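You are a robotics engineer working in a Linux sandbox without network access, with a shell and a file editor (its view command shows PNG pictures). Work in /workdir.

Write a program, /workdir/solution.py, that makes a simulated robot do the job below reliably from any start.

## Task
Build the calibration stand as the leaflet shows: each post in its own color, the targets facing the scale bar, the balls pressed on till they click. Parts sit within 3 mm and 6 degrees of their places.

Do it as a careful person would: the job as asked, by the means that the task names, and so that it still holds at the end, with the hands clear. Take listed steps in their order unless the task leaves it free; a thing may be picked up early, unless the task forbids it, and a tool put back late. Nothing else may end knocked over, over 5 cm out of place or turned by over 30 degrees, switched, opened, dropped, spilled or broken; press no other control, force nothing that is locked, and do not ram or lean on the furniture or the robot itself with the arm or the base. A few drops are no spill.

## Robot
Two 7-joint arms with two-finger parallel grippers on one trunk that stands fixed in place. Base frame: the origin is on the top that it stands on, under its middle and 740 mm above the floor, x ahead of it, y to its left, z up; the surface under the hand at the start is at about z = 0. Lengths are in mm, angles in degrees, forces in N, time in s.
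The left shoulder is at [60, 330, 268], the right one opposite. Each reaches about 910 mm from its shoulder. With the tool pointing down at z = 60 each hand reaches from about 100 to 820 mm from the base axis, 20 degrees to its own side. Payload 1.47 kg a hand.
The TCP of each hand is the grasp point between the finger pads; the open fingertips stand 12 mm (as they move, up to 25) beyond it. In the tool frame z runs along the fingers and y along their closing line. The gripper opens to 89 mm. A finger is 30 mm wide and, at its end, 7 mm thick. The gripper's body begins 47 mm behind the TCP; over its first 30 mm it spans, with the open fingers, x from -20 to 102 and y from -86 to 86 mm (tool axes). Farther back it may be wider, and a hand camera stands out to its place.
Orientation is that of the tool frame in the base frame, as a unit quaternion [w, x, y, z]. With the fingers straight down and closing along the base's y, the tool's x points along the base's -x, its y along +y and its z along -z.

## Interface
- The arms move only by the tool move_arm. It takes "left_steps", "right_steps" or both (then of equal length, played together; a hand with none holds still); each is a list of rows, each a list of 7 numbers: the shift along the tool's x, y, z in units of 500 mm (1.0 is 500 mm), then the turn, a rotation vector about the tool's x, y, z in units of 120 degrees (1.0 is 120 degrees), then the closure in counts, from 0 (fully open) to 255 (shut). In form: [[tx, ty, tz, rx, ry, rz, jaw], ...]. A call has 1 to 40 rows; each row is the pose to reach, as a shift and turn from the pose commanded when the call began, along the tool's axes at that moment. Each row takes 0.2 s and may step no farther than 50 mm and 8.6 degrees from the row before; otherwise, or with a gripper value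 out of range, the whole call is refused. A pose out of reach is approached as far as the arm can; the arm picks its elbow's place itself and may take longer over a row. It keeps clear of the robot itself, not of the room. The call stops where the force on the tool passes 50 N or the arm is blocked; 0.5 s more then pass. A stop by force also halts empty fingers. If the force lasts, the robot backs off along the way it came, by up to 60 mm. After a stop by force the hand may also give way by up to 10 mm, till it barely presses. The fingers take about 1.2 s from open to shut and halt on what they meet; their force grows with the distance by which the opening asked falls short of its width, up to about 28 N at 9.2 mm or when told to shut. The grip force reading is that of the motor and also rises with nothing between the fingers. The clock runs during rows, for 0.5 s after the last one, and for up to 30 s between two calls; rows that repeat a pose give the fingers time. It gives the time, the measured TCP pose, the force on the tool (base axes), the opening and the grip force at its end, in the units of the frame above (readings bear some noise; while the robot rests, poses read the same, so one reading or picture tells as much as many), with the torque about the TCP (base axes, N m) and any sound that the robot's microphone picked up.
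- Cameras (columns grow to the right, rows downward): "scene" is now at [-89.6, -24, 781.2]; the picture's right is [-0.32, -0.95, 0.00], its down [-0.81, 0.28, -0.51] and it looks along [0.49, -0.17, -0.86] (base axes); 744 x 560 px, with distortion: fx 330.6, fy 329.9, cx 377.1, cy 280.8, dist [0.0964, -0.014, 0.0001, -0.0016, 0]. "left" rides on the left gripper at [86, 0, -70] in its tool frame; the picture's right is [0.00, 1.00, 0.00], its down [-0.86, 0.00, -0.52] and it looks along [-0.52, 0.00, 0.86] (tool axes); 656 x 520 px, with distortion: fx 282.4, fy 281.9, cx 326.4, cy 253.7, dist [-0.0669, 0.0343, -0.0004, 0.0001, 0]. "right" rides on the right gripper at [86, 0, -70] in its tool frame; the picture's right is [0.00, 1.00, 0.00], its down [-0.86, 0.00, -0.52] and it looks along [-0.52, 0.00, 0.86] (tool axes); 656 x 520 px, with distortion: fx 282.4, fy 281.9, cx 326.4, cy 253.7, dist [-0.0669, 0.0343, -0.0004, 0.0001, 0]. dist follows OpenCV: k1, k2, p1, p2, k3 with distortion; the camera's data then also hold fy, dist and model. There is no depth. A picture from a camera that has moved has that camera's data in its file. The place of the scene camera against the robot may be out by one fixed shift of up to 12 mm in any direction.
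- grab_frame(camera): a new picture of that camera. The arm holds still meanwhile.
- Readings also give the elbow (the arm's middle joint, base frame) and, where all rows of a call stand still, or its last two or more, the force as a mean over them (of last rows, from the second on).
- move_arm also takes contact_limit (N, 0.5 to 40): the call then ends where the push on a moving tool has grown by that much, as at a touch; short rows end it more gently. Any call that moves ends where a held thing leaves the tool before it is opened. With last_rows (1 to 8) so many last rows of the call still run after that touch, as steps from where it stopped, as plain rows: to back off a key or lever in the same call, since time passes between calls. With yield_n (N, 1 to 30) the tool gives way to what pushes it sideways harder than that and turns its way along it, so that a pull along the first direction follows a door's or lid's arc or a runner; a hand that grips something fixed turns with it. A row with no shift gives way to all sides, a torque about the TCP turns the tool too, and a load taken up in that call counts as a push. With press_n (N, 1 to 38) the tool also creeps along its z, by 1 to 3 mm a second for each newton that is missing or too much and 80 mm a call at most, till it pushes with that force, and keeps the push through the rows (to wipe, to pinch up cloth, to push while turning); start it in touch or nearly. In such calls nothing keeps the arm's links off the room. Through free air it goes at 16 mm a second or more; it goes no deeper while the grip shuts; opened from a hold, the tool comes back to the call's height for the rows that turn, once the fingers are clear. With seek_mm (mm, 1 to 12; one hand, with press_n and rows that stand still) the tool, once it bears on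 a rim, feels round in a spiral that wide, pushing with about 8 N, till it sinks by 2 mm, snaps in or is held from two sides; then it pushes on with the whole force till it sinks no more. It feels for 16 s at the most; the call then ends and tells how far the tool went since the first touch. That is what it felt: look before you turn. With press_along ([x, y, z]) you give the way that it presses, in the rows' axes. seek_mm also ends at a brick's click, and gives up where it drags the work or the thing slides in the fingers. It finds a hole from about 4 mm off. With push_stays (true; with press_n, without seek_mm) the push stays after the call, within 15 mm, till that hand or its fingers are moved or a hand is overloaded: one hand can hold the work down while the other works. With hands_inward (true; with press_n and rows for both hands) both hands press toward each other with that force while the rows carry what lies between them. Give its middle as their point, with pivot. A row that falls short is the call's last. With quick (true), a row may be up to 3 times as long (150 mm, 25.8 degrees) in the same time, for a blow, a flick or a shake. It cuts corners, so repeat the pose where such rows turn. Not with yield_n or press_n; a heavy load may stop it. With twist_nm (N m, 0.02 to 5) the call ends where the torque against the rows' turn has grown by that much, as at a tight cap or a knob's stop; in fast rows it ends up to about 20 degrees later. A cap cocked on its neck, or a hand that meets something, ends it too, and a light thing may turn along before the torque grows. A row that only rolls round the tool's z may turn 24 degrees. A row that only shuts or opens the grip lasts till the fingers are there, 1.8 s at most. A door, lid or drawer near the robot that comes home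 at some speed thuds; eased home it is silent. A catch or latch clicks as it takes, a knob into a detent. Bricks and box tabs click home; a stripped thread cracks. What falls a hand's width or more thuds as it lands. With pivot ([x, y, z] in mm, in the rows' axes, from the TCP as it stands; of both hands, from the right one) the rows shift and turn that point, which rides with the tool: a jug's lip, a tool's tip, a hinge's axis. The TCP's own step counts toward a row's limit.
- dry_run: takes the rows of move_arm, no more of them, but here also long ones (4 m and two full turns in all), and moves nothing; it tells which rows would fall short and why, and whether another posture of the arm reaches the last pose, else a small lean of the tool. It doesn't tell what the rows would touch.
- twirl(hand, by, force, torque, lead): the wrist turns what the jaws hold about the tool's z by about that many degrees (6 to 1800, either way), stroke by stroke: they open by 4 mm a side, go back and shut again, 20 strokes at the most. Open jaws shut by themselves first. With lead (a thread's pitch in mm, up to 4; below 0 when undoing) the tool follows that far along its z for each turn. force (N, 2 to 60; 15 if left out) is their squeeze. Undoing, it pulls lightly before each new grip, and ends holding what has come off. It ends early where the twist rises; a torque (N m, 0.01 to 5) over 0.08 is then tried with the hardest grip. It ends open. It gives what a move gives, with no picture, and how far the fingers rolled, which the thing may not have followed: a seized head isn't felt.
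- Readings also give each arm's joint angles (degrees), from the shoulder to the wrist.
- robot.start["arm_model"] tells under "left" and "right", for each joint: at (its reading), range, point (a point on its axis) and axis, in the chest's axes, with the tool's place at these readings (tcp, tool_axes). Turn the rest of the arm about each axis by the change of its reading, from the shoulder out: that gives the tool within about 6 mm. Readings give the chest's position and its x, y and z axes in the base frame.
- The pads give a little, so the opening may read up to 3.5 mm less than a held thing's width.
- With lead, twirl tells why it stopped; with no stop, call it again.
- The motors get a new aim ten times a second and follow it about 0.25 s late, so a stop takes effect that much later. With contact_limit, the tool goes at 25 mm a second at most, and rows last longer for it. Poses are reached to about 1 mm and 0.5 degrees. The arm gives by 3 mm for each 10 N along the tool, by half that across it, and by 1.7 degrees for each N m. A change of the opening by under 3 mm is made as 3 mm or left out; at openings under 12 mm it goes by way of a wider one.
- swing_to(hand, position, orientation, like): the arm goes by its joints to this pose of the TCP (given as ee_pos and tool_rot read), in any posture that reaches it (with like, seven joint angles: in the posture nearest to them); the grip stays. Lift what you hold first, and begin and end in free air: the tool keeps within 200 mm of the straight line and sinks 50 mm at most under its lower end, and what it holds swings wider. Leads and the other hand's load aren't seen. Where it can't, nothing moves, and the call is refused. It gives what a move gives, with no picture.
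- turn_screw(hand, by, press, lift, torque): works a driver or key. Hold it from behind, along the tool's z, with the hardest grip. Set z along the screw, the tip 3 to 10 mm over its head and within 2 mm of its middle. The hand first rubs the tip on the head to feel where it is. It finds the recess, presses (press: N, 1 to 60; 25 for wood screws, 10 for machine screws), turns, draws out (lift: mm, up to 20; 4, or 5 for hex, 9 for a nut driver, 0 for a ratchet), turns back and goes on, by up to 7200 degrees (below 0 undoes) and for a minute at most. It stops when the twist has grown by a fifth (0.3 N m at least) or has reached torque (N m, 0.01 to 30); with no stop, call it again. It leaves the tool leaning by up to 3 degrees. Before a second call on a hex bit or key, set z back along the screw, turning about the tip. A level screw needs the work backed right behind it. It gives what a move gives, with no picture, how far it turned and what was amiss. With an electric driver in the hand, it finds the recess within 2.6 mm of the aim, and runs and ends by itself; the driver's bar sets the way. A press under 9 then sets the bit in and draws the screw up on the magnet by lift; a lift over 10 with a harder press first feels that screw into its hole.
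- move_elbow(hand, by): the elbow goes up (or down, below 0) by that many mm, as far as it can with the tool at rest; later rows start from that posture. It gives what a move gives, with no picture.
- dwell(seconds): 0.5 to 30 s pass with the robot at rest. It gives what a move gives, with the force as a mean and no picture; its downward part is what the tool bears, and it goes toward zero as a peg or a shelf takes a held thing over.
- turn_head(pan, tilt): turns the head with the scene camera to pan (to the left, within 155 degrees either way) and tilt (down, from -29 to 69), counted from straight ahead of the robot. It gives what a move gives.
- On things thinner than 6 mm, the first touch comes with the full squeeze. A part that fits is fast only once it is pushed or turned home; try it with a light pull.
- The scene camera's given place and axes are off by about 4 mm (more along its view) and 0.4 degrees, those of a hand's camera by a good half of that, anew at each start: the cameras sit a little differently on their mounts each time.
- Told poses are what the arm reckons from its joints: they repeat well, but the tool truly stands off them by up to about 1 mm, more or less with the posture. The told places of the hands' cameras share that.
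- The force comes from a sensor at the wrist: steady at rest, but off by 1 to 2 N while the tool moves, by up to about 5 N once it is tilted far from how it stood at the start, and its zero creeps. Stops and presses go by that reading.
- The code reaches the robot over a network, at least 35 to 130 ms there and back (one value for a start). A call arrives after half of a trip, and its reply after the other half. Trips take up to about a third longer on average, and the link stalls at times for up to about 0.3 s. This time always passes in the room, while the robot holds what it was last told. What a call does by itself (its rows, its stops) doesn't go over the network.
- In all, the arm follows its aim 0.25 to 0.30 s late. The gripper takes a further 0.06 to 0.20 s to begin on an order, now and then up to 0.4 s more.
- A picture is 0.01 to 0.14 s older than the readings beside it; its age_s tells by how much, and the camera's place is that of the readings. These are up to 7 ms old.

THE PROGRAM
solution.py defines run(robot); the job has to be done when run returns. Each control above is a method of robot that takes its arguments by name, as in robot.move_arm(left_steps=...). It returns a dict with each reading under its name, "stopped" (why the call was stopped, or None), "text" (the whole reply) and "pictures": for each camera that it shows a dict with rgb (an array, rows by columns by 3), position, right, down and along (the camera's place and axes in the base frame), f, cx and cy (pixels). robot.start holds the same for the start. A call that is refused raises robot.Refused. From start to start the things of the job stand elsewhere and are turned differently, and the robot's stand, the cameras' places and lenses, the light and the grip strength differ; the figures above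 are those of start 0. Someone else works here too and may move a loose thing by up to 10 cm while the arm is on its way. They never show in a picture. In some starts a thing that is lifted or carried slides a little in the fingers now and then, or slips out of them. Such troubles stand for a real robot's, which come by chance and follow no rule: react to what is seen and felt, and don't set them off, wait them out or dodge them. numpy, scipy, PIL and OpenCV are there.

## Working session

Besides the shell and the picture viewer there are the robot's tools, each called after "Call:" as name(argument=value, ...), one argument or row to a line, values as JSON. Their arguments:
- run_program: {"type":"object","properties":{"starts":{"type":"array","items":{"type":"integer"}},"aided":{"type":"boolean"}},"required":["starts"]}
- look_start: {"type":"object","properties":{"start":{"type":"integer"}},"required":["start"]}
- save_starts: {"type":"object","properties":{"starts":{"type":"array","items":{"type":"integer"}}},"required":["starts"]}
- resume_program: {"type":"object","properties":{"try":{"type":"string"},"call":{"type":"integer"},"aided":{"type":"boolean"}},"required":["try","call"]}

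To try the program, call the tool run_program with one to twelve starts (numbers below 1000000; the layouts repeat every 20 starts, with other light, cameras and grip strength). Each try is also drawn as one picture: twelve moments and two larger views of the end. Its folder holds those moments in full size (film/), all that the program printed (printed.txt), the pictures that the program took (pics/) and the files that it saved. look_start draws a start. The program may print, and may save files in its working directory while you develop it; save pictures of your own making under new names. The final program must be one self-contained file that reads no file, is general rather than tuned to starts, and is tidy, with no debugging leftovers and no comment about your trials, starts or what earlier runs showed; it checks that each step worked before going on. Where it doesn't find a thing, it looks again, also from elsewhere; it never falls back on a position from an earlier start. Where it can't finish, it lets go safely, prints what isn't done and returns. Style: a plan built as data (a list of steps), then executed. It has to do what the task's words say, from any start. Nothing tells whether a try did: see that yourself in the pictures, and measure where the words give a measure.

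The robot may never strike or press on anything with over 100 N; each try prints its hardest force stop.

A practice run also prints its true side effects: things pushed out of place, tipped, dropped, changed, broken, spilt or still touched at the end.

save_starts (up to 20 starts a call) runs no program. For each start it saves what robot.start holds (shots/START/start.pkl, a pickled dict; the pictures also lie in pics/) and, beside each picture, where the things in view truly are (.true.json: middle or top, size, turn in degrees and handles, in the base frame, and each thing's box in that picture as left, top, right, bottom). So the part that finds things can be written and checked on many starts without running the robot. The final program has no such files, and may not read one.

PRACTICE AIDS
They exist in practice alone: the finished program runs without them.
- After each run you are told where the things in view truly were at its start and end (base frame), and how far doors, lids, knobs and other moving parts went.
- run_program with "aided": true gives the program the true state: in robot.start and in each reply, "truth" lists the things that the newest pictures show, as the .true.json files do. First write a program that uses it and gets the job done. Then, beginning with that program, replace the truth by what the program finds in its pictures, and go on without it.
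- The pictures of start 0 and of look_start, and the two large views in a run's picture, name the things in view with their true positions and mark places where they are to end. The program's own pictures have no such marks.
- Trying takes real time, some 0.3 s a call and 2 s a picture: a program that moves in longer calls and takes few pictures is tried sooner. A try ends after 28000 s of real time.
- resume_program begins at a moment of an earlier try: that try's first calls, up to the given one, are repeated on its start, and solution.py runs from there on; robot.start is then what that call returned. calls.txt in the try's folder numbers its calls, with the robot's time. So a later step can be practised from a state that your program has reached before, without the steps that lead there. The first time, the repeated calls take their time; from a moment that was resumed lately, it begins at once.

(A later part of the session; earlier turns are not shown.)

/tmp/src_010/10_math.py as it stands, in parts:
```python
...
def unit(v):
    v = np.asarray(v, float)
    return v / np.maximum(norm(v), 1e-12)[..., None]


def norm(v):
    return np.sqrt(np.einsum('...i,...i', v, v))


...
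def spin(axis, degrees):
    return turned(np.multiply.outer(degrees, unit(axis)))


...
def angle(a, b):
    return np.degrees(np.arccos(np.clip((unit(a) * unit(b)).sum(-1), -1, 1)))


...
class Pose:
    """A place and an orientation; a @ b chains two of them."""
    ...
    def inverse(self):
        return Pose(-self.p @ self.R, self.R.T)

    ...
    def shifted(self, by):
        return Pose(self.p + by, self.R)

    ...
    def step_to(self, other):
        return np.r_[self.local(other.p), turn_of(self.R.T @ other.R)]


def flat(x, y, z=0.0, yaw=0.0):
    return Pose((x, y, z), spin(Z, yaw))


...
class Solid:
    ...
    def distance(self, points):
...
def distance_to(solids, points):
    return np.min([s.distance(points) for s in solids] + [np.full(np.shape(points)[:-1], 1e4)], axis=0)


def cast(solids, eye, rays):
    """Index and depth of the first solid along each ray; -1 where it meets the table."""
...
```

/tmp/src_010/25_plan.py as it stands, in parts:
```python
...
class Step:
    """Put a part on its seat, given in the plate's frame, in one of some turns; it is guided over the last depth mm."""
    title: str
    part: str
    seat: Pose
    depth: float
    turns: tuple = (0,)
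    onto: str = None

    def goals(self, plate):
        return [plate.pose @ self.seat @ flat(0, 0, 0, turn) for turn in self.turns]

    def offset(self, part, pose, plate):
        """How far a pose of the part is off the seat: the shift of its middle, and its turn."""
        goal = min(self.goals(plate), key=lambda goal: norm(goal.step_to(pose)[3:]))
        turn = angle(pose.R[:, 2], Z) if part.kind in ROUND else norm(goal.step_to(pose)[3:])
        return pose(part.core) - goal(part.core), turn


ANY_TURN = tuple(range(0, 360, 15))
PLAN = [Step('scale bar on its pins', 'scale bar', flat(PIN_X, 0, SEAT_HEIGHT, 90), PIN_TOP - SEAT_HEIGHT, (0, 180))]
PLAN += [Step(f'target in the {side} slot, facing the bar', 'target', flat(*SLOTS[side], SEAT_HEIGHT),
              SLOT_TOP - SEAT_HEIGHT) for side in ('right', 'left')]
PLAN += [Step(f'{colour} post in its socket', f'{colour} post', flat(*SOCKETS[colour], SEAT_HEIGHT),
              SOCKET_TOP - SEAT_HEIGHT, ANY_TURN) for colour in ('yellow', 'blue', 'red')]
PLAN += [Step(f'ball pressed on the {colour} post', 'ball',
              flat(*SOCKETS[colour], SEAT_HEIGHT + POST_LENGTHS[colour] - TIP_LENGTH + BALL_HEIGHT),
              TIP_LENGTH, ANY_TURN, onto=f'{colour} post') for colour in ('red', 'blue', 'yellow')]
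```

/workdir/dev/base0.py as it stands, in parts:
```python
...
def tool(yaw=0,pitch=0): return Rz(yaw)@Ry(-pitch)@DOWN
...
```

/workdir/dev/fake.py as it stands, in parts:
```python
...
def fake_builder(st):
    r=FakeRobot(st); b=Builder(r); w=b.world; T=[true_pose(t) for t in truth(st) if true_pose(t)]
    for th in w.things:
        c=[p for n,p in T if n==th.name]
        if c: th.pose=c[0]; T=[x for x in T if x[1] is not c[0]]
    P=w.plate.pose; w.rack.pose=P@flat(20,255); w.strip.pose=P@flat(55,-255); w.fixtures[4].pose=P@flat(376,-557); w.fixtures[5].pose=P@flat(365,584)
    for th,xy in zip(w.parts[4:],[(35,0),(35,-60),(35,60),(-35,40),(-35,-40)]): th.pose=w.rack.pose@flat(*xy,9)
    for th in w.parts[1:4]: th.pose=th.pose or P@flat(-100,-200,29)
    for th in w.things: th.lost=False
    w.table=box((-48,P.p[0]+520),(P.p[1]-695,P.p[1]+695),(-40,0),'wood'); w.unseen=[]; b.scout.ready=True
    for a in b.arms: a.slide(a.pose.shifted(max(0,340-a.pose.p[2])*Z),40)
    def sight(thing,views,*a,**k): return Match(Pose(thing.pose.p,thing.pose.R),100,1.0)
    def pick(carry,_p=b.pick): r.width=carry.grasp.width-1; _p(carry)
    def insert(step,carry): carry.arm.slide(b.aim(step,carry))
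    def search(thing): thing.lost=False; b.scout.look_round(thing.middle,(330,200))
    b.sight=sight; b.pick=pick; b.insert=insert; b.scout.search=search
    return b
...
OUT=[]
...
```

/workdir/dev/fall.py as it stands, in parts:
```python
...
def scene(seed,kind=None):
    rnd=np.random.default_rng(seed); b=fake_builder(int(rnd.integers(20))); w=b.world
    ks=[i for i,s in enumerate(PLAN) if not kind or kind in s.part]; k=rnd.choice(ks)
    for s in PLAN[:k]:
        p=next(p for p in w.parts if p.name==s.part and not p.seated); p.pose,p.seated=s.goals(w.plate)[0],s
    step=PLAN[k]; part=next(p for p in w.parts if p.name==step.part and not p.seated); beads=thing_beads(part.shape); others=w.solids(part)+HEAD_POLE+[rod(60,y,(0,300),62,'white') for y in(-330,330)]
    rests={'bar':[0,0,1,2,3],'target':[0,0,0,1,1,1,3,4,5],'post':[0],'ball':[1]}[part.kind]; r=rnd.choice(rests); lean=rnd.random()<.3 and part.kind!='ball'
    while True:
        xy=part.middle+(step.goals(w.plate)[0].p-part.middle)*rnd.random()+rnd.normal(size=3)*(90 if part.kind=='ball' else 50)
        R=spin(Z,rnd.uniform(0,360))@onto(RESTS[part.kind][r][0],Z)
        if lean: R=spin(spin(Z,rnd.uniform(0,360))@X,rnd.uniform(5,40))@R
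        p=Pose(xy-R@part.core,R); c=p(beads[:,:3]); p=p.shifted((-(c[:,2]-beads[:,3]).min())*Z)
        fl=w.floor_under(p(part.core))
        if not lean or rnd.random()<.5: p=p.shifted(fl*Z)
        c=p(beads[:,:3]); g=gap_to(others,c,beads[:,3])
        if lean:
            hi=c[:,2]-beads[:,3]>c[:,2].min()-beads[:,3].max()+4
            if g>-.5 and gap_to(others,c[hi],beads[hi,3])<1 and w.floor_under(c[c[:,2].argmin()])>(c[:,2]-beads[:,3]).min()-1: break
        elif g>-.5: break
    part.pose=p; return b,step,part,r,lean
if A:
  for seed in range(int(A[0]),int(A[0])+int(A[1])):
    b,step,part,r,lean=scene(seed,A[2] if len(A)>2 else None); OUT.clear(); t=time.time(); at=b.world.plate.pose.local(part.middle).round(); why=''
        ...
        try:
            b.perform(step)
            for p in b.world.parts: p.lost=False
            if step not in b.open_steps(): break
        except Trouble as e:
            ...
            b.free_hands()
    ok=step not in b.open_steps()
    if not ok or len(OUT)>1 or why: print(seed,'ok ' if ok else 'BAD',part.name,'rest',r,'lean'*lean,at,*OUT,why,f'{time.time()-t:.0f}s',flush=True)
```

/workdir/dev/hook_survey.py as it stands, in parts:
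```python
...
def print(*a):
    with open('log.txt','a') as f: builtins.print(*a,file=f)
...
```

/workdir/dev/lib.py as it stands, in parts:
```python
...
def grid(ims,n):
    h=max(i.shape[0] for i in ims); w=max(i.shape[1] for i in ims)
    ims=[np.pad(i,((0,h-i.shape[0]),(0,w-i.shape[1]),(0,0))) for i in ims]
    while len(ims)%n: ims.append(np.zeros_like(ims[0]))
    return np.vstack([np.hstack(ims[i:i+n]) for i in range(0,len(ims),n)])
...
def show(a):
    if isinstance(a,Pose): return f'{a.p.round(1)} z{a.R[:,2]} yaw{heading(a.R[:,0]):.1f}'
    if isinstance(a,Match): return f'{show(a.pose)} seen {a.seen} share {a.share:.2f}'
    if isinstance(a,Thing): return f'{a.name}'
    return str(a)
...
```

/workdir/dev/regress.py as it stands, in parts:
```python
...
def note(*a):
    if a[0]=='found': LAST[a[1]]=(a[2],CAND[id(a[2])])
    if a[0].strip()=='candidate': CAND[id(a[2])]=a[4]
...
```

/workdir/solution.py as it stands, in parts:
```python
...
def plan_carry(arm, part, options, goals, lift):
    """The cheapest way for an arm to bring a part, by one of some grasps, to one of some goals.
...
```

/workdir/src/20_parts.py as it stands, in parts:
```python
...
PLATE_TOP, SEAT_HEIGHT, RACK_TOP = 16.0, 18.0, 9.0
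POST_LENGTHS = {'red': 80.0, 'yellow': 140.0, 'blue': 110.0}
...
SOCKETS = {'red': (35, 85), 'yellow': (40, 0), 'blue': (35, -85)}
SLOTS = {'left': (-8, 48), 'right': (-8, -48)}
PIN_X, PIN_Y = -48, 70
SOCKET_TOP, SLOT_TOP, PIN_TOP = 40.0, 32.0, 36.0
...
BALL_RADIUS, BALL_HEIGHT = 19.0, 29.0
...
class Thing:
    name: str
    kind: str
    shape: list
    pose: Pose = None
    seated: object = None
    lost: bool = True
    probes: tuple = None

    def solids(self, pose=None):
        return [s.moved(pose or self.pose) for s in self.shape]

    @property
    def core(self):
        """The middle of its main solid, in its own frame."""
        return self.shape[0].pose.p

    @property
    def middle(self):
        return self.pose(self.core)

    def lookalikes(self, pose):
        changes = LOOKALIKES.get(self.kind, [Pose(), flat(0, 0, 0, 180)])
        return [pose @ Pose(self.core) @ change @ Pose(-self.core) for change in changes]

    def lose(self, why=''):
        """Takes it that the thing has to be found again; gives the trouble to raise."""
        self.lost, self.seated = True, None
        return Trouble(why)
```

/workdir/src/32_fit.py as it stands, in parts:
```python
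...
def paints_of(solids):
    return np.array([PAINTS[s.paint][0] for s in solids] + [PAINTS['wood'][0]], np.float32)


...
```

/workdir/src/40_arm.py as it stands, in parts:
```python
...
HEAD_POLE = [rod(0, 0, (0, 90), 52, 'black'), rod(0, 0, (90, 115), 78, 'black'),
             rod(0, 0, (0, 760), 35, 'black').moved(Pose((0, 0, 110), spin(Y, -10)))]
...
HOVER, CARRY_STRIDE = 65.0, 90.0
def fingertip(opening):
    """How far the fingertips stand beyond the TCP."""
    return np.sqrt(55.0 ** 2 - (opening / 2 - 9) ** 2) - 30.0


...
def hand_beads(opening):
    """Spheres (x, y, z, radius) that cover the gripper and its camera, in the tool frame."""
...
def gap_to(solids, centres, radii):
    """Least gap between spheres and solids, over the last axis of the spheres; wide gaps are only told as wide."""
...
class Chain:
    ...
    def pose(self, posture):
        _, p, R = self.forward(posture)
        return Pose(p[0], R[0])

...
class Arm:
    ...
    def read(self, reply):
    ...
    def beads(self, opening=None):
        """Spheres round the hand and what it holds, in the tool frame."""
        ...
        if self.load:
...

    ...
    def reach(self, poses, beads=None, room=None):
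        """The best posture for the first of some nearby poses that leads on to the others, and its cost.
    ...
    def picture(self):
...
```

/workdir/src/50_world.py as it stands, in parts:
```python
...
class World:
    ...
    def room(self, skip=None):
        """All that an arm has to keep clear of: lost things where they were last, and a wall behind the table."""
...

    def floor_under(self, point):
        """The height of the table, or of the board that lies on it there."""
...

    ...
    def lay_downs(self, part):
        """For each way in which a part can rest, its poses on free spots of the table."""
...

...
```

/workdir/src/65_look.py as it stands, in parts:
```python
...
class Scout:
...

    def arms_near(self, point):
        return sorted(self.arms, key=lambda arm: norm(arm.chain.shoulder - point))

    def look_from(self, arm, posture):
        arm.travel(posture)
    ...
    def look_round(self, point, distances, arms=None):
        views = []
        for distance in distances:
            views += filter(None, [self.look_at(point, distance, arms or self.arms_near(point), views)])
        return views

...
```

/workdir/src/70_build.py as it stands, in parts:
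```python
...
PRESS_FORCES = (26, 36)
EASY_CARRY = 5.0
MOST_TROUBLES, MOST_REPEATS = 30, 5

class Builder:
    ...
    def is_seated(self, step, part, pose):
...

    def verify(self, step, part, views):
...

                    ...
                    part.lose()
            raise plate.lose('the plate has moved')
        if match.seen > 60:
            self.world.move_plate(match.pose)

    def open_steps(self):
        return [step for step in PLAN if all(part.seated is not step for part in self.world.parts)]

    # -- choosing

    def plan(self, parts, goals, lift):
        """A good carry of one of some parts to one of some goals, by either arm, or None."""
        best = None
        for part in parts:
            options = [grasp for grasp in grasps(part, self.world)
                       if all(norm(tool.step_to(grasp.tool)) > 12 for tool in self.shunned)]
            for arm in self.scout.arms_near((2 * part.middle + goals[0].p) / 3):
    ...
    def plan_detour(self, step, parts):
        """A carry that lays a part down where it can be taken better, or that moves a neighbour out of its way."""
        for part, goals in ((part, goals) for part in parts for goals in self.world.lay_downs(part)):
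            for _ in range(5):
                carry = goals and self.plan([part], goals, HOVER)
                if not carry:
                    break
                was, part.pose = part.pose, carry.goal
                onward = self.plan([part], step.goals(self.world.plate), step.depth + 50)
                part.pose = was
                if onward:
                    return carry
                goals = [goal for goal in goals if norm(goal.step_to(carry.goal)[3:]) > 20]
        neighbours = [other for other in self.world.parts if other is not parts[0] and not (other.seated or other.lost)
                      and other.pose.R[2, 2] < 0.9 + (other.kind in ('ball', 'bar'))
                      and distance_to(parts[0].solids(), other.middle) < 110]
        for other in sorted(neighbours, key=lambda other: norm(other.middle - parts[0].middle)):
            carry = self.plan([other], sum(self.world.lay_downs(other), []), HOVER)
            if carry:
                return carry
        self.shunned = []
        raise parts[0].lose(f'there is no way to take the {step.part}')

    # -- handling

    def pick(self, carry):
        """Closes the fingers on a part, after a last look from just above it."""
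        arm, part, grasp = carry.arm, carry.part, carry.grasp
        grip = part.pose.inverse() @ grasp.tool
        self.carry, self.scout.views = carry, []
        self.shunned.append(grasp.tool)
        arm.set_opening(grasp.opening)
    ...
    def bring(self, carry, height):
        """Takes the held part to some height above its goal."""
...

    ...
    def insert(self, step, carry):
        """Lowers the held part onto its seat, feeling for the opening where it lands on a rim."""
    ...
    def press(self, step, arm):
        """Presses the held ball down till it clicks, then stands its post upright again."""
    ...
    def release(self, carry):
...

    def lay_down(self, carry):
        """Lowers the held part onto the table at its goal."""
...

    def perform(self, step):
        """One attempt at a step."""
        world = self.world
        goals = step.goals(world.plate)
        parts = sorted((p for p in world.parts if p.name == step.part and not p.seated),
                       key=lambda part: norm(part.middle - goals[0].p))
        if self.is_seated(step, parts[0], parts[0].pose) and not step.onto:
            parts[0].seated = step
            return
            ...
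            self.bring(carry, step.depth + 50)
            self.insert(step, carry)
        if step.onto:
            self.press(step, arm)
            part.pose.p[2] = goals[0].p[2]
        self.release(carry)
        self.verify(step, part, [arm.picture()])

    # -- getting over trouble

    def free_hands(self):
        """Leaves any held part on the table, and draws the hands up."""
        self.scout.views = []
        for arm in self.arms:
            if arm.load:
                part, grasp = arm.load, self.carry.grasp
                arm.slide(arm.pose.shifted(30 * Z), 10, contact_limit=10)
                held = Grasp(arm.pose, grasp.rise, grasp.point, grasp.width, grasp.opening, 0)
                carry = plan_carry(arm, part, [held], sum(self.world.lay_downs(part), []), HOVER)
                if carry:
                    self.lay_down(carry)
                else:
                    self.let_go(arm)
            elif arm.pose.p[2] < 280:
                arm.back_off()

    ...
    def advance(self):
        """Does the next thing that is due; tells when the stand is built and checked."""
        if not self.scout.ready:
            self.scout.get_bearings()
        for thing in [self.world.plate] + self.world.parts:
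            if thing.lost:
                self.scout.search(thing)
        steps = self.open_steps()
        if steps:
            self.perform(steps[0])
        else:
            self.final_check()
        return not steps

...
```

```bash
cd /workdir && export OMP_NUM_THREADS=1 OPENBLAS_NUM_THREADS=1 && sed -i 's/b.sight=sight; b.pick=pick;/b.sight=sight; b.check_facing=lambda *a:0; b.pick=pick;/' dev/fake.py && sed -i 's/if g>-.5 and gap_to(others,c\[hi\]/if g>-.5 and hi.any() and gap_to(others,c[hi]/' dev/fall.py && sed -i "s/print(seed,'ok ' if/print(seed,b.world.plate.pose.p[:2].round(),'ok ' if/" dev/fall.py
(timeout 560 python3 dev/fall.py 0 60 > /tmp/r1.txt 2>&1 & timeout 560 python3 dev/fall.py 100 60 > /tmp/r2.txt 2>&1; wait); cat /tmp/r1.txt /tmp/r2.txt
```

```text
0 [225.   0.] BAD red post rest 0 lean [ 50. 161.  15.] there is no way to take the red post;  1s
6 [325.  50.] BAD blue post rest 0  [ 67. 293.  16.] there is no way to take the blue post;  1s
10 [275. -50.] BAD ball rest 1  [ 96. -49.  19.] there is no way to take the ball;  1s
12 [225. 100.] BAD target rest 5 lean [  4. 160.  28.] there is no way to take the target;  5s
20 [225.   0.] BAD target rest 0 lean [ 29. 107.  40.] there is no way to take the target;  2s
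22 [275. -50.] ok  yellow post rest 0 lean [ 31. 133.  16.] DETOUR l35/180:16.2 l0/0:0.7  9s
26 [225.   0.] BAD blue post rest 0 lean [ 54. 224.  38.] there is no way to take the blue post;  2s
29 [ 325. -150.] BAD scale bar rest 1  [ -51. -259.    6.] DETOUR l0/180:0.8 DETOUR r12/180:4.6 there is no way to take the scale bar;  196s
35 [ 275. -100.] ok  yellow post rest 0  [145.   4.   7.] DETOUR r0/90:7.4 r45/45:9.7  7s
43 [275.   0.] BAD red post rest 0 lean [ 79. 151.   8.] there is no way to take the red post;  3s
52 [275. 100.] BAD red post rest 0  [ 40. 183.  16.] there is no way to take the red post;  1s
53 [275. -50.] BAD scale bar rest 2  [-28. -18.  30.] DETOUR l12/180:2.1 DETOUR r0/180:0.4 there is no way to take the scale bar;  212s
54 [325.   0.] BAD target rest 0 lean [-79. 226.  13.] there is no way to take the target;  0s
58 [275.   0.] BAD target rest 1 lean [81. 66. 15.] DETOUR l0/180:1.0 there is no way to take the target;  3s
101 [325.   0.] BAD ball rest 1  [ 89. -75.  19.] there is no way to take the ball;  1s
103 [275.   0.] BAD target rest 0 lean [ 39. -38.  29.] DETOUR r0/180:0.7 there is no way to take the target;  2s
105 [325. -50.] BAD red post rest 0  [ 50. 227.  16.] there is no way to take the red post;  0s
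113 [325. -50.] BAD scale bar rest 2 lean [-80. -90.  40.] DETOUR r0/180:0.9 DETOUR r12/180:3.6 there is no way to take the scale bar;  255s
127 [275.   0.] BAD scale bar rest 2 lean [-96. -84.  19.] DETOUR r12/180:2.9 there is no way to take the scale bar;  126s
129 [275.   0.] BAD yellow post rest 0 lean [157.  92.  45.] there is no way to take the yellow post;  13s
130 [325.   0.] BAD blue post rest 0 lean [ 43. 120.  19.] there is no way to take the blue post;  1s
```

```bash
cd /workdir && export OMP_NUM_THREADS=1 OPENBLAS_NUM_THREADS=1 && cat > src/60_grasp.py <<'E'


# ---------------------------------------------------------------- choosing how to carry a part

PITCHES = (0, -12, 12, -24, 24, -35, 35, -45, 45, -56, 56)
EASY_CARRY, STEEPEST = 5.0, 60.0


def holds(part):
    """Where a part can be held: the point, the closing axis (None if round), the width, the bite and a cost."""
    if part.kind == 'bar':
        return [((x, 0, 6), axis, width, 12, abs(x) / 25) for x in (0, -20, 20, -40, 40, -60, 60, -76, 76)
                for axis, width in ((Y, 24), (Z, 12))]
    if part.kind == 'target':
        across = [((0, 0, 52), Y, 49.2, 14, 0), ((0, 0, 36), Y, 49.2, 12, 4), ((0, 0, 2), Y, 29.6, 8, 10)]
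        faces = [((0, y, z), X, 6, 12, 6) for y, z in ((-16, 58), (16, 58), (-16, 30), (16, 30), (0, 8))]
        return across + [((0, 0, 52), X, 6, 14, 3), ((0, 0, 33.9), Z, 67.8, 12, 8)] + faces
    if part.kind == 'post':
        neck = 2 * part.core[2]
        ends = [((0, 0, z), None, 14, 10, 7) for z in (2, neck - 2)]
        return [((0, 0, z), None, 14, 18, (neck - 18 - z) / 25) for z in np.arange(neck - 18, 10, -20)] + ends
    return [((0, 0, 0), None, 38, 13, 0)]


def closing_lines(part, axis):
    """Directions along which the fingers can close on a part, each with a cost."""
    if axis is not None:
        line = part.pose.R @ axis
        return [(line, 0), (-line, 0)] if abs(line[2]) < 0.75 else []
    axis, compass = part.pose.R[:, 2], np.arange(0, 360, 15)
    if abs(axis[2]) > 0.95:
        return [(line, 0) for line in unit(np.cross(axis, spin(Z, compass) @ X))]
    level = unit(np.cross(axis, Z))
    if part.kind == 'post':
        return [(spin(axis, roll) @ level * side, abs(roll) / 5) for roll in (0, -20, 20, -40, 40) for side in (-1, 1)]
    return [(line, 8 * abs(line @ axis) ** 0.5) for line in spin(Z, compass) @ level]


def lean_cost(degrees):
    return abs(degrees) / 20 + (degrees / 40) ** 2


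@dataclass(eq=False)
class Grasp:
    """A pose of the tool and the way up from it; point is where the part is pinched, in the tool's frame."""
    tool: Pose
    rise: np.ndarray
    point: np.ndarray
    width: float
    opening: float
    cost: float

    def fits(self, solids):
        """Whether the hand has room round a part, on its way in and when shut."""
        wide, shut = hand_beads(self.opening), hand_beads(self.width + 3)
        way = self.tool(wide[:, :3]) + np.array([0, 0.15, 0.3])[:, None, None] * self.rise
        return min(gap_to(solids, way, wide[:, 3]).min(), gap_to(solids, self.tool(shut[:, :3]), shut[:, 3])) > 0.5


def grasps(part, world):
    """Tool poses that close on a part from above, with the fingertips just clear of what it lies on."""
    for point, axis, width, bite, cost in holds(part):
        at, tip = part.pose(point), fingertip(width)
        floor = world.floor_under(at)
        for (line, toll), pitch in itertools.product(closing_lines(part, axis), PITCHES):
            down = unit(line[2] * line - Z)
            R = np.c_[np.cross(line, down), line, down] @ spin(Y, -pitch)
            corner = np.array([15.5 * np.clip(pitch / 12, -1, 1), 0, tip])
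            inward = np.array([0, 0, tip - bite]) - corner
            deepest = min((at[2] - floor - 1.7 - abs(line[2]) * (width / 2 + 11)) / -(R @ inward)[2] * -1, 1)
            if deepest * (R @ inward)[2] < 1:
                continue
            unseen_face = part.kind == 'target' and R[:, 0] @ part.pose.R[:, 0] > 0
            manners = [(Z, 8, 1, 0), (Z, 4, 1, 1)] + [(Z, 4, 0.5, 3)] * bool(deepest > 0.6)
            manners += [(-R[:, 2], 5, 1, 1)] * bool(angle(R[:, 2], -Z) > 18)
            for way, play, depth, price in manners:
                contact = corner + inward * min(deepest, depth)
                yield Grasp(Pose(at - R @ contact, R), HOVER * way, contact, width, width + 2 * play,
                            cost + toll + price + lean_cost(pitch) + 2 * unseen_face)


def crowding(tool, rise, beads, room):
    """The cost of how near the hand comes to things on its way down to a pose."""
    centres = tool(beads[:, :3]) + np.array([0, 0.2, 0.45, 0.7, 1])[:, None, None] * rise
    near = [s for s in room if s.half.min() > 0.5 and s.distance(tool.p) < 260]
    gaps = np.array([(s.distance(centres) - beads[:, 3]).min() for s in near])
    if gaps.min() < 0.8 or gap_to(HEAD_POLE, centres, beads[:, 3]).min() < 10:
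        return np.inf
    return (np.maximum(0, 7 - gaps) ** 2).sum() / 12


@dataclass
class Carry:
    arm: Arm
    part: Thing
    grasp: Grasp
    goal: Pose
    cost: float


class Planner:
    """Chooses carries in the world as it stands now; tool poses near the shunned ones have failed before."""

    def __init__(self, world, arms, shunned=()):
        self.world, self.arms, self.shunned = world, arms, shunned
        self.crowded, self.strained = {}, {}

    def cost_at(self, arm, part, tool, opening, rise):
        """The cost of coming down to a pose; with no arm, only that of the crowding there."""
        key = (part, opening, *np.round(rise), *np.round(tool.p), *np.round(tool.R.ravel(), 2))
        if key not in self.crowded:
            self.crowded[key] = crowding(tool, rise, hand_beads(opening), self.world.room(part))
        if arm and self.crowded[key] < np.inf and (arm, key) not in self.strained:
            self.strained[arm, key] = arm.reach([tool.shifted(rise), tool], hand_beads(opening),
                                                self.world.room(part))[1]
        return self.crowded[key] + self.strained.get((arm, key), 0)

    def options(self, part):
        return [grasp for grasp in grasps(part, self.world)
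                if all(norm(tool.step_to(grasp.tool)) > 12 for tool in self.shunned)]

    def carry_by(self, arm, part, options, goals, lift):
        """The cheapest way for an arm to bring a part, by one of some grasps, lift mm above one of some goals."""
        pairs, axes, solids = [], np.array([goal.R for goal in goals]), part.solids()
        for grasp in options:
            grip = part.pose.inverse() @ grasp.tool
            leans = angle(axes @ grip.R[:, 2], -Z)
            pairs += [(grasp.cost + lean_cost(leans[i]), grasp, grip, goals[i]) for i in np.flatnonzero(leans < STEEPEST)]
        best, taking, effort = None, {}, len(self.strained)
        for cost, grasp, grip, goal in sorted(pairs, key=lambda pair: pair[0]):
            bound = best.cost if best else np.inf
            if cost > 0.75 * bound - 0.3 or len(self.strained) - effort > (200 if best else 900):
                break
            if grasp not in taking:
                taking[grasp] = 0 if arm.load else (self.cost_at(arm, part, grasp.tool, grasp.opening, grasp.rise)
                                                    if grasp.fits(solids) else np.inf)
            cost += taking[grasp]
            if cost < bound:
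                cost += self.cost_at(arm, part, goal @ grip, grasp.opening, lift * Z)
            if cost < bound:
                best = Carry(arm, part, grasp, goal, cost)
        return best

    def carry(self, parts, goals, lift):
        """A good carry of one of some parts to one of some goals, by either arm, or None."""
        best = None
        for part in parts:
            options = self.options(part)
            for arm in nearest_first(self.arms, (2 * part.middle + goals[0].p) / 3):
                carry = self.carry_by(arm, part, options, goals, lift)
                if carry and (not best or carry.cost < best.cost):
                    best = carry
                if best and best.cost < EASY_CARRY:
                    return best
        return best

    def regrasp(self, step, part):
        """A carry that lays a part down where it can be taken on to its seat; failing that, any that frees it."""
        first = None
        for goals in self.world.lay_downs(part):
            for _ in range(4):
                carry = self.carry([part], goals, HOVER)
                if not carry:
                    break
                first, was, part.pose = first or carry, part.pose, carry.goal
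                onward = self.carry([part], step.goals(self.world.plate), step.lift)
                part.pose = was
                if onward:
                    return carry
                goals = [goal for goal in goals if norm(goal.step_to(carry.goal)[3:]) > 35]
        return first

    def clearing(self, part):
        """A carry that moves a loose neighbour out of a part's way."""
        neighbours = [other for other in self.world.parts if other is not part and not other.seated]
        gaps = {other: distance_to(other.solids(), part.middle + 40 * Z) for other in neighbours}
        for other in sorted(neighbours, key=gaps.get):
            carry = gaps[other] < 110 and self.carry([other], sum(self.world.lay_downs(other), []), HOVER)
            if carry:
                return carry
        return None
E
python3 - <<'E'
p='/workdir/src/60_grasp.py'; s=open(p).read()
s=s.replace("/ -(R @ inward)[2] * -1, 1)","/ (R @ inward)[2], 1)")
open(p,'w').write(s)
p='/workdir/src/25_plan.py'; s=open(p).read()
s=s.replace("""    def goals(self, plate):""","""    @property
    def lift(self):
        \"\"\"How high above its seat the part arrives.\"\"\"
        return self.depth + 50

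    def goals(self, plate):""")
open(p,'w').write(s)
p='/workdir/src/40_arm.py'; s=open(p).read()
s+='''

def nearest_first(arms, point):
    return sorted(arms, key=lambda arm: norm(arm.chain.shoulder - point))
'''
open(p,'w').write(s)
p='/workdir/src/65_look.py'; s=open(p).read()
s=s.replace("""    def arms_near(self, point):
        return sorted(self.arms, key=lambda arm: norm(arm.chain.shoulder - point))

""","").replace("self.arms_near(point)","nearest_first(self.arms, point)")
open(p,'w').write(s)
p='/workdir/src/70_build.py'; s=open(p).read()
i,j=s.index("    # -- choosing"),s.index("    # -- handling")
s=s[:i]+s[j:]
s=s.replace("EASY_CARRY = 5.0\n","")
i,j=s.index("    def perform(self, step):"),s.index("    # -- getting over trouble")
s=s[:i]+'''    def fit_part(self, step, carry, in_place):
        """Takes a part to its seat, unless it is in place already, presses it on if it is a ball, and checks it."""
        arm, part = carry.arm, carry.part
        note('carry', step.title, carry.arm.side, carry.grasp.tool, carry.goal @ carry.part.pose.inverse() @ carry.grasp.tool, round(carry.cost, 1))
        self.pick(carry)
        arm.clicked = False
        if not in_place:
            self.lift(carry)
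            self.bring(carry, step.lift)
            self.insert(step, carry)
        if step.onto:
            self.press(step, arm)
            part.pose.p[2] = carry.goal.p[2]
        self.release(carry)
        self.verify(step, part, [arm.picture()])

    def candidates(self, step):
        """The loose parts that would do for a step, the nearest first."""
        seat = (self.world.plate.pose @ step.seat).p
        parts = [part for part in self.world.parts if part.name == step.part and not part.seated]
        return sorted(parts, key=lambda part: norm(part.pose.p - seat))

    def perform(self, steps):
        """One attempt at one of some steps whose order is free; if none can be done at once, it makes way for one."""
        plate, planner = self.world.plate, Planner(self.world, self.arms, self.shunned)
        for step in steps:
            parts = self.candidates(step)
            if self.is_seated(step, parts[0], parts[0].pose) and not step.onto:
                parts[0].seated = step
                return
            shift = step.offset(parts[0], parts[0].pose, plate)[0]
            on_post = step.onto and norm(shift[:2]) < 15 and abs(shift[2]) < 5
            carry = planner.carry(parts[:1] if on_post else parts, step.goals(plate), step.lift)
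            if carry:
                return self.fit_part(step, carry, on_post)
        part = self.candidates(steps[0])[0]
        carry = planner.regrasp(steps[0], part) or planner.clearing(part)
        if not carry:
            self.shunned = []
            raise part.lose(f'there is no way to take the {part.name}')
        note('detour', carry.part, carry.arm.side, carry.grasp.tool, carry.goal @ carry.part.pose.inverse() @ carry.grasp.tool, f'{carry.part.name[:3]}{carry.cost:.0f}')
        self.pick(carry)
        self.lift(carry)
        self.lay_down(carry)

'''+s[j:]
s=s.replace("carry = plan_carry(arm, part, [held], sum(self.world.lay_downs(part), []), HOVER)","goals = sum(self.world.lay_downs(part), [])\n                carry = Planner(self.world, self.arms).carry_by(arm, part, [held], goals, HOVER)")
s=s.replace("self.perform(steps[0])","self.perform([step for step in steps if step.stage == steps[0].stage])")
open(p,'w').write(s)
p='/workdir/src/25_plan.py'; s=open(p).read()
i=s.index("ANY_TURN")
s=s[:i]+'''ANY_TURN = tuple(range(0, 360, 15))
PLAN = [Step(1, 'scale bar on its pins', 'scale bar', flat(PIN_X, 0, SEAT_HEIGHT, 90), PIN_TOP - SEAT_HEIGHT, (0, 180))]
PLAN += [Step(2, f'target in the {side} slot, facing the bar', 'target', flat(*SLOTS[side], SEAT_HEIGHT),
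              SLOT_TOP - SEAT_HEIGHT) for side in ('right', 'left')]
PLAN += [Step(3, f'{colour} post in its socket', f'{colour} post', flat(*SOCKETS[colour], SEAT_HEIGHT),
              SOCKET_TOP - SEAT_HEIGHT, ANY_TURN) for colour in ('yellow', 'blue', 'red')]
PLAN += [Step(4, f'ball pressed on the {colour} post', 'ball',
              flat(*SOCKETS[colour], SEAT_HEIGHT + POST_LENGTHS[colour] - TIP_LENGTH + BALL_HEIGHT),
              TIP_LENGTH, ANY_TURN, onto=f'{colour} post') for colour in ('red', 'blue', 'yellow')]
'''
s=s.replace('''    """Put a part on its seat, given in the plate's frame, in one of some turns; it is guided over the last depth mm."""
    title: str''','''    """Put a part on its seat, given in the plate's frame, in one of some turns; it is guided over the last depth mm.

    Stages are taken in the leaflet's order; within a stage the order is free.
    """
    stage: int
    title: str''')
open(p,'w').write(s)
p='/workdir/dev/fall.py'; s=open(p).read()
s=s.replace("b.perform(step)","b.perform([s for s in b.open_steps() if s.stage==step.stage])").replace("if step not in b.open_steps(): break","if part.seated: break").replace("ok=step not in b.open_steps()","ok=part.seated").replace("range(5)","range(8)")
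s=s.replace("for seed in range(int(A[0]),int(A[0])+int(A[1])):","for seed in (range(int(A[0]),int(A[0])+int(A[1])) if A[0]!='-' else map(int,A[1].split(','))):").replace("if not ok or len(OUT)>1 or why:","if not ok or 'DETOUR' in ''.join(OUT) or why or A[0]=='-':")
open(p,'w').write(s)
E
(timeout 560 python3 dev/fall.py - 0,6,10,12,20,22,26,35,43,52,54,58,29 > /tmp/r1.txt 2>&1 & timeout 560 python3 dev/fall.py - 101,103,105,129,130,113,127,53 > /tmp/r2.txt 2>&1; wait); cat /tmp/r1.txt /tmp/r2.txt
```

```text
0 [225.   0.] ok  red post rest 0 lean [ 50. 161.  15.] r30/48:16.1  5s
6 [325.  50.] ok  blue post rest 0  [ 67. 293.  16.] l35/55:25.5  2s
10 [275. -50.] ok  ball rest 1  [ 96. -49.  19.] r35/35:16.0  1s
12 [225. 100.] ok  target rest 5 lean [  4. 160.  28.] DETOUR l35/53:tar20 l35/55:19.4  7s
20 [225.   0.] ok  target rest 0 lean [ 29. 107.  40.] DETOUR l28/32:tar14 l56/34:15.3  16s
22 [275. -50.] ok  yellow post rest 0 lean [ 31. 133.  16.] l24/57:16.2  2s
26 [225.   0.] ok  blue post rest 0 lean [ 54. 224.  38.] l12/12:2.6 DETOUR l35/3:blu17 l35/55:10.4  21s
35 [ 275. -100.] ok  yellow post rest 0  [145.   4.   7.] l35/55:19.7  2s
43 [275.   0.] ok  red post rest 0 lean [ 79. 151.   8.] r40/52:17.9  1s
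52 [275. 100.] ok  red post rest 0  [ 40. 183.  16.] r40/55:26.6  2s
54 [325.   0.] BAD target rest 0 lean [-79. 226.  13.] DETOUR l24/2:tar15 there is no way to take the target;  4s
58 [275.   0.] BAD target rest 1 lean [81. 66. 15.] DETOUR l0/0:bal1 there is no way to take the target;  3s
29 [ 325. -150.] BAD scale bar rest 1  [ -51. -259.    6.] DETOUR r0/0:sca7 DETOUR r0/0:sca2 DETOUR r0/0:sca2 DETOUR r0/0:sca2 DETOUR r0/0:sca2 DETOUR r0/0:sca2 DETOUR r0/0:sca2 DETOUR r0/0:sca2  189s
101 [325.   0.] ok  ball rest 1  [ 89. -75.  19.] DETOUR r12/12:bal14 r12/56:7.5  8s
103 [275.   0.] ok  target rest 0 lean [ 39. -38.  29.] DETOUR r37/50:tar21 DETOUR r45/45:tar17 r45/45:15.8  11s
105 [325. -50.] ok  red post rest 0  [ 50. 227.  16.] r56/34:23.2  1s
129 [275.   0.] BAD yellow post rest 0 lean [157.  92.  45.] l12/12:3.8 l0/0:0.7 there is no way to take the yellow post;  48s
130 [325.   0.] ok  blue post rest 0 lean [ 43. 120.  19.] l64/55:31.2  2s
113 [325. -50.] BAD scale bar rest 2 lean [-80. -90.  40.] DETOUR r12/8:sca8 DETOUR r0/0:sca4 DETOUR r0/0:sca4 DETOUR r0/0:sca4 DETOUR r0/0:sca4 DETOUR r0/0:sca4 DETOUR r0/0:sca4 DETOUR r0/0:sca4  256s
```

```bash
cd /workdir && export OMP_NUM_THREADS=1 OPENBLAS_NUM_THREADS=1 && cat > /tmp/t.py <<'E'
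import sys; sys.argv=['x']
exec(open('/workdir/dev/fall.py').read())
b,step,part,r,lean=scene(29); w=b.world; P=Planner(w,b.arms)
G=w.lay_downs(part); print([g.p for g in G[4][::12]])
for goals in G[4:]:
    t=time.time(); c=P.carry([part],goals,HOVER); print(c and (c.arm.side,show(c.grasp.tool),show(c.goal),c.cost),time.time()-t)
    if c:
        was,part.pose=part.pose,c.goal; t=time.time(); o=P.carry([part],step.goals(w.plate),step.lift); print('  onward',o and o.cost,time.time()-t)
        opts=P.options(part); print(len(opts),sum(g.fits(part.solids()) for g in opts))
        for g in opts:
          grip=part.pose.inverse()@g.tool
          for goal in step.goals(w.plate):
            l=angle((goal@grip).R[:,2],-Z)
            if l<60 and g.fits(part.solids()) and g.opening>g.width+15: print(round(l),g.width,grip.p.round(),[ (round(P.cost_at(a,part,g.tool,g.opening,g.rise),1),round(P.cost_at(a,part,goal@grip,g.opening,step.lift*Z),1)) for a in [None]+b.arms])
        part.pose=was; break
for seed in (54,58,129):
    b,step,part,r,lean=scene(seed); w=b.world; P=Planner(w,b.arms); print(seed,show(w.plate.pose.inverse()@part.pose),'leaflet',show(w.plate.pose.inverse()@w.leaflet.pose))
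    opts=P.options(part); f=[g for g in opts if g.fits(part.solids())]; c=[g for g in f if P.cost_at(None,part,g.tool,g.opening,g.rise)<1e9]; print(len(opts),len(f),len(c))
E
python3 /tmp/t.py 2>&1 | head -50
```

```text
[array([ 226., -520.,   85.]), array([ 546., -480.,   85.]), array([ 486., -600.,   85.]), array([ 326., -600.,   85.])]
('right', '[ 274.9 -412.2   31. ] z[-0.1   0.56 -0.82] yaw-79.9', '[ 537.  -485.2   85. ] z[0.5  0.87 0.  ] yaw-120.0', np.float64(9.754602516476961)) 1.8137905597686768
  onward None 3.469202756881714
1436 744
55 24 [11.  0. 13.] [(np.float64(0.0), inf), (np.float64(inf), inf), (np.float64(0.3), inf)]
55 24 [11.  0. 13.] [(np.float64(0.0), inf), (np.float64(inf), inf), (np.float64(0.3), inf)]
45 24 [ 9.  0. 15.] [(np.float64(0.0), inf), (np.float64(inf), inf), (np.float64(1.8), inf)]
45 24 [ 9.  0. 15.] [(np.float64(0.0), inf), (np.float64(inf), inf), (np.float64(1.8), inf)]
34 24 [ 7.  0. 17.] [(np.float64(0.0), inf), (np.float64(inf), inf), (np.float64(inf), inf)]
34 24 [ 7.  0. 17.] [(np.float64(0.0), inf), (np.float64(inf), inf), (np.float64(inf), inf)]
55 24 [11.  0. 13.] [(np.float64(0.0), inf), (np.float64(inf), inf), (np.float64(0.7), inf)]
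55 24 [11.  0. 13.] [(np.float64(0.0), inf), (np.float64(inf), inf), (np.float64(0.7), inf)]
45 24 [ 9.  0. 15.] [(np.float64(0.0), inf), (np.float64(inf), inf), (np.float64(2.2), inf)]
45 24 [ 9.  0. 15.] [(np.float64(0.0), inf), (np.float64(inf), inf), (np.float64(2.2), inf)]
34 24 [ 7.  0. 17.] [(np.float64(0.0), inf), (np.float64(inf), inf), (np.float64(inf), inf)]
34 24 [ 7.  0. 17.] [(np.float64(0.0), inf), (np.float64(inf), inf), (np.float64(inf), inf)]
55 24 [-9.  0. 13.] [(np.float64(0.0), inf), (np.float64(inf), inf), (np.float64(0.5), inf)]
55 24 [-9.  0. 13.] [(np.float64(0.0), inf), (np.float64(inf), inf), (np.float64(0.5), inf)]
45 24 [-11.   0.  15.] [(np.float64(0.0), inf), (np.float64(inf), inf), (np.float64(inf), inf)]
45 24 [-11.   0.  15.] [(np.float64(0.0), inf), (np.float64(inf), inf), (np.float64(inf), inf)]
34 24 [-13.   0.  17.] [(np.float64(0.0), inf), (np.float64(inf), inf), (np.float64(inf), inf)]
34 24 [-13.   0.  17.] [(np.float64(0.0), inf), (np.float64(inf), inf), (np.float64(inf), inf)]
55 24 [-9.  0. 13.] [(np.float64(0.0), inf), (np.float64(inf), inf), (np.float64(0.8), inf)]
55 24 [-9.  0. 13.] [(np.float64(0.0), inf), (np.float64(inf), inf), (np.float64(0.8), inf)]
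45 24 [-11.   0.  15.] [(np.float64(0.0), inf), (np.float64(inf), inf), (np.float64(inf), inf)]
45 24 [-11.   0.  15.] [(np.float64(0.0), inf), (np.float64(inf), inf), (np.float64(inf), inf)]
34 24 [-13.   0.  17.] [(np.float64(0.0), inf), (np.float64(inf), inf), (np.float64(inf), inf)]
34 24 [-13.   0.  17.] [(np.float64(0.0), inf), (np.float64(inf), inf), (np.float64(inf), inf)]
55 24 [31.  0. 13.] [(np.float64(0.0), inf), (np.float64(inf), inf), (np.float64(0.3), inf)]
55 24 [31.  0. 13.] [(np.float64(0.0), inf), (np.float64(inf), inf), (np.float64(0.3), inf)]
45 24 [29.  0. 15.] [(np.float64(0.0), inf), (np.float64(inf), inf), (np.float64(1.1), inf)]
45 24 [29.  0. 15.] [(np.float64(0.0), inf), (np.float64(inf), inf), (np.float64(1.1), inf)]
34 24 [27.  0. 17.] [(np.float64(0.0), inf), (np.float64(inf), inf), (np.float64(inf), inf)]
34 24 [27.  0. 17.] [(np.float64(0.0), inf), (np.float64(inf), inf), (np.float64(inf), inf)]
55 24 [31.  0. 13.] [(np.float64(0.0), inf), (np.float64(inf), inf), (np.float64(0.7), inf)]
55 24 [31.  0. 13.] [(np.float64(0.0), inf), (np.float64(inf), inf), (np.float64(0.7), inf)]
45 24 [29.  0. 15.] [(np.float64(0.0), inf), (np.float64(inf), inf), (np.float64(1.5), inf)]
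45 24 [29.  0. 15.] [(np.float64(0.0), inf), (np.float64(inf), inf), (np.float64(1.5), inf)]
34 24 [27.  0. 17.] [(np.float64(0.0), inf), (np.float64(inf), inf), (np.float64(inf), inf)]
34 24 [27.  0. 17.] [(np.float64(0.0), inf), (np.float64(inf), inf), (np.float64(inf), inf)]
55 24 [-29.   0.  13.] [(np.float64(0.0), inf), (np.float64(inf), inf), (np.float64(0.9), inf)]
55 24 [-29.   0.  13.] [(np.float64(0.0), inf), (np.float64(inf), inf), (np.float64(0.9), inf)]
45 24 [-31.   0.  15.] [(np.float64(0.0), inf), (np.float64(inf), inf), (np.float64(inf), inf)]
45 24 [-31.   0.  15.] [(np.float64(0.0), inf), (np.float64(inf), inf), (np.float64(inf), inf)]
34 24 [-33.   0.  17.] [(np.float64(3.2), inf), (np.float64(inf), inf), (np.float64(inf), inf)]
34 24 [-33.   0.  17.] [(np.float64(3.2), inf), (np.float64(inf), inf), (np.float64(inf), inf)]
55 24 [51.  0. 13.] [(np.float64(0.0), inf), (np.float64(inf), inf), (np.float64(0.3), inf)]
55 24 [51.  0. 13.] [(np.float64(0.0), inf), (np.float64(inf), inf), (np.float64(0.3), inf)]
45 24 [49.  0. 15.] [(np.float64(0.0), inf), (np.float64(inf), inf), (np.float64(0.6), inf)]
45 24 [49.  0. 15.] [(np.float64(0.0), inf), (np.float64(inf), inf), (np.float64(0.6), inf)]
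```

```bash
cd /workdir && export OMP_NUM_THREADS=1 OPENBLAS_NUM_THREADS=1 && cat > /tmp/t.py <<'E'
import sys; seeds=map(int,sys.argv[1:]); sys.argv=['x']
exec(open('/workdir/dev/fall.py').read())
def render(w,at,eye):
    way=unit(at-eye); r=unit(np.cross(way,Z)); d=np.cross(way,r); g=np.mgrid[-.4:.4:330j,-.4:.4:330j]
    rays=unit(way+g[1].reshape(-1,1)*r+g[0].reshape(-1,1)*d); S=w.solids()+HEAD_POLE; i,dep=cast(S,eye,rays)
    im=(paints_of(S)[i][:,::-1]*1.2+20).clip(0,255).reshape(330,330,3).astype(np.uint8); D=dep.reshape(330,330).astype(np.float32)
    im[np.abs(cv2.Laplacian(D,cv2.CV_32F))>1]=255; return im
ims=[]
for seed in seeds:
    b,step,part,r,lean=scene(seed); w=b.world; P=Planner(w,b.arms); print(seed,show(w.plate.pose.inverse()@part.pose),'leaflet',show(w.plate.pose.inverse()@w.leaflet.pose))
    opts=P.options(part); f=[g for g in opts if g.fits(part.solids())]; c=[g for g in f if P.cost_at(None,part,g.tool,g.opening,g.rise)<1e9]; print(len(opts),len(f),len(c),[sum(P.cost_at(a,part,g.tool,g.opening,g.rise)<1e9 for g in c[:150]) for a in b.arms])
    ims+=[render(w,part.middle,part.middle+e) for e in ([-120,0,260],[-40,200,200])]
cv2.imwrite('v/a.png',grid(ims,6))
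E
cp /tmp/t.py dev/why.py; python3 dev/why.py 54 58 129
```

```text
54 [-44.7 251.8  16.6] z[-0.79 -0.6  -0.07] yaw117.0 leaflet [215.7 -28.8   0. ] z[0. 0. 1.] yaw7.0
134 122 52 [np.int64(38), np.int64(38)]
58 [118.7  50.2   3.5] z[-0.88  0.38  0.28] yaw-9.1 leaflet [214. -53.   0.] z[0. 0. 1.] yaw0.0
148 148 0 [0, 0]
129 [144.6  40.3  83.2] z[ 0.19  0.79 -0.58] yaw46.9 leaflet [186.7  41.2   0. ] z[0. 0. 1.] yaw7.0
3116 1520 880 [np.int64(131), np.int64(104)]
```

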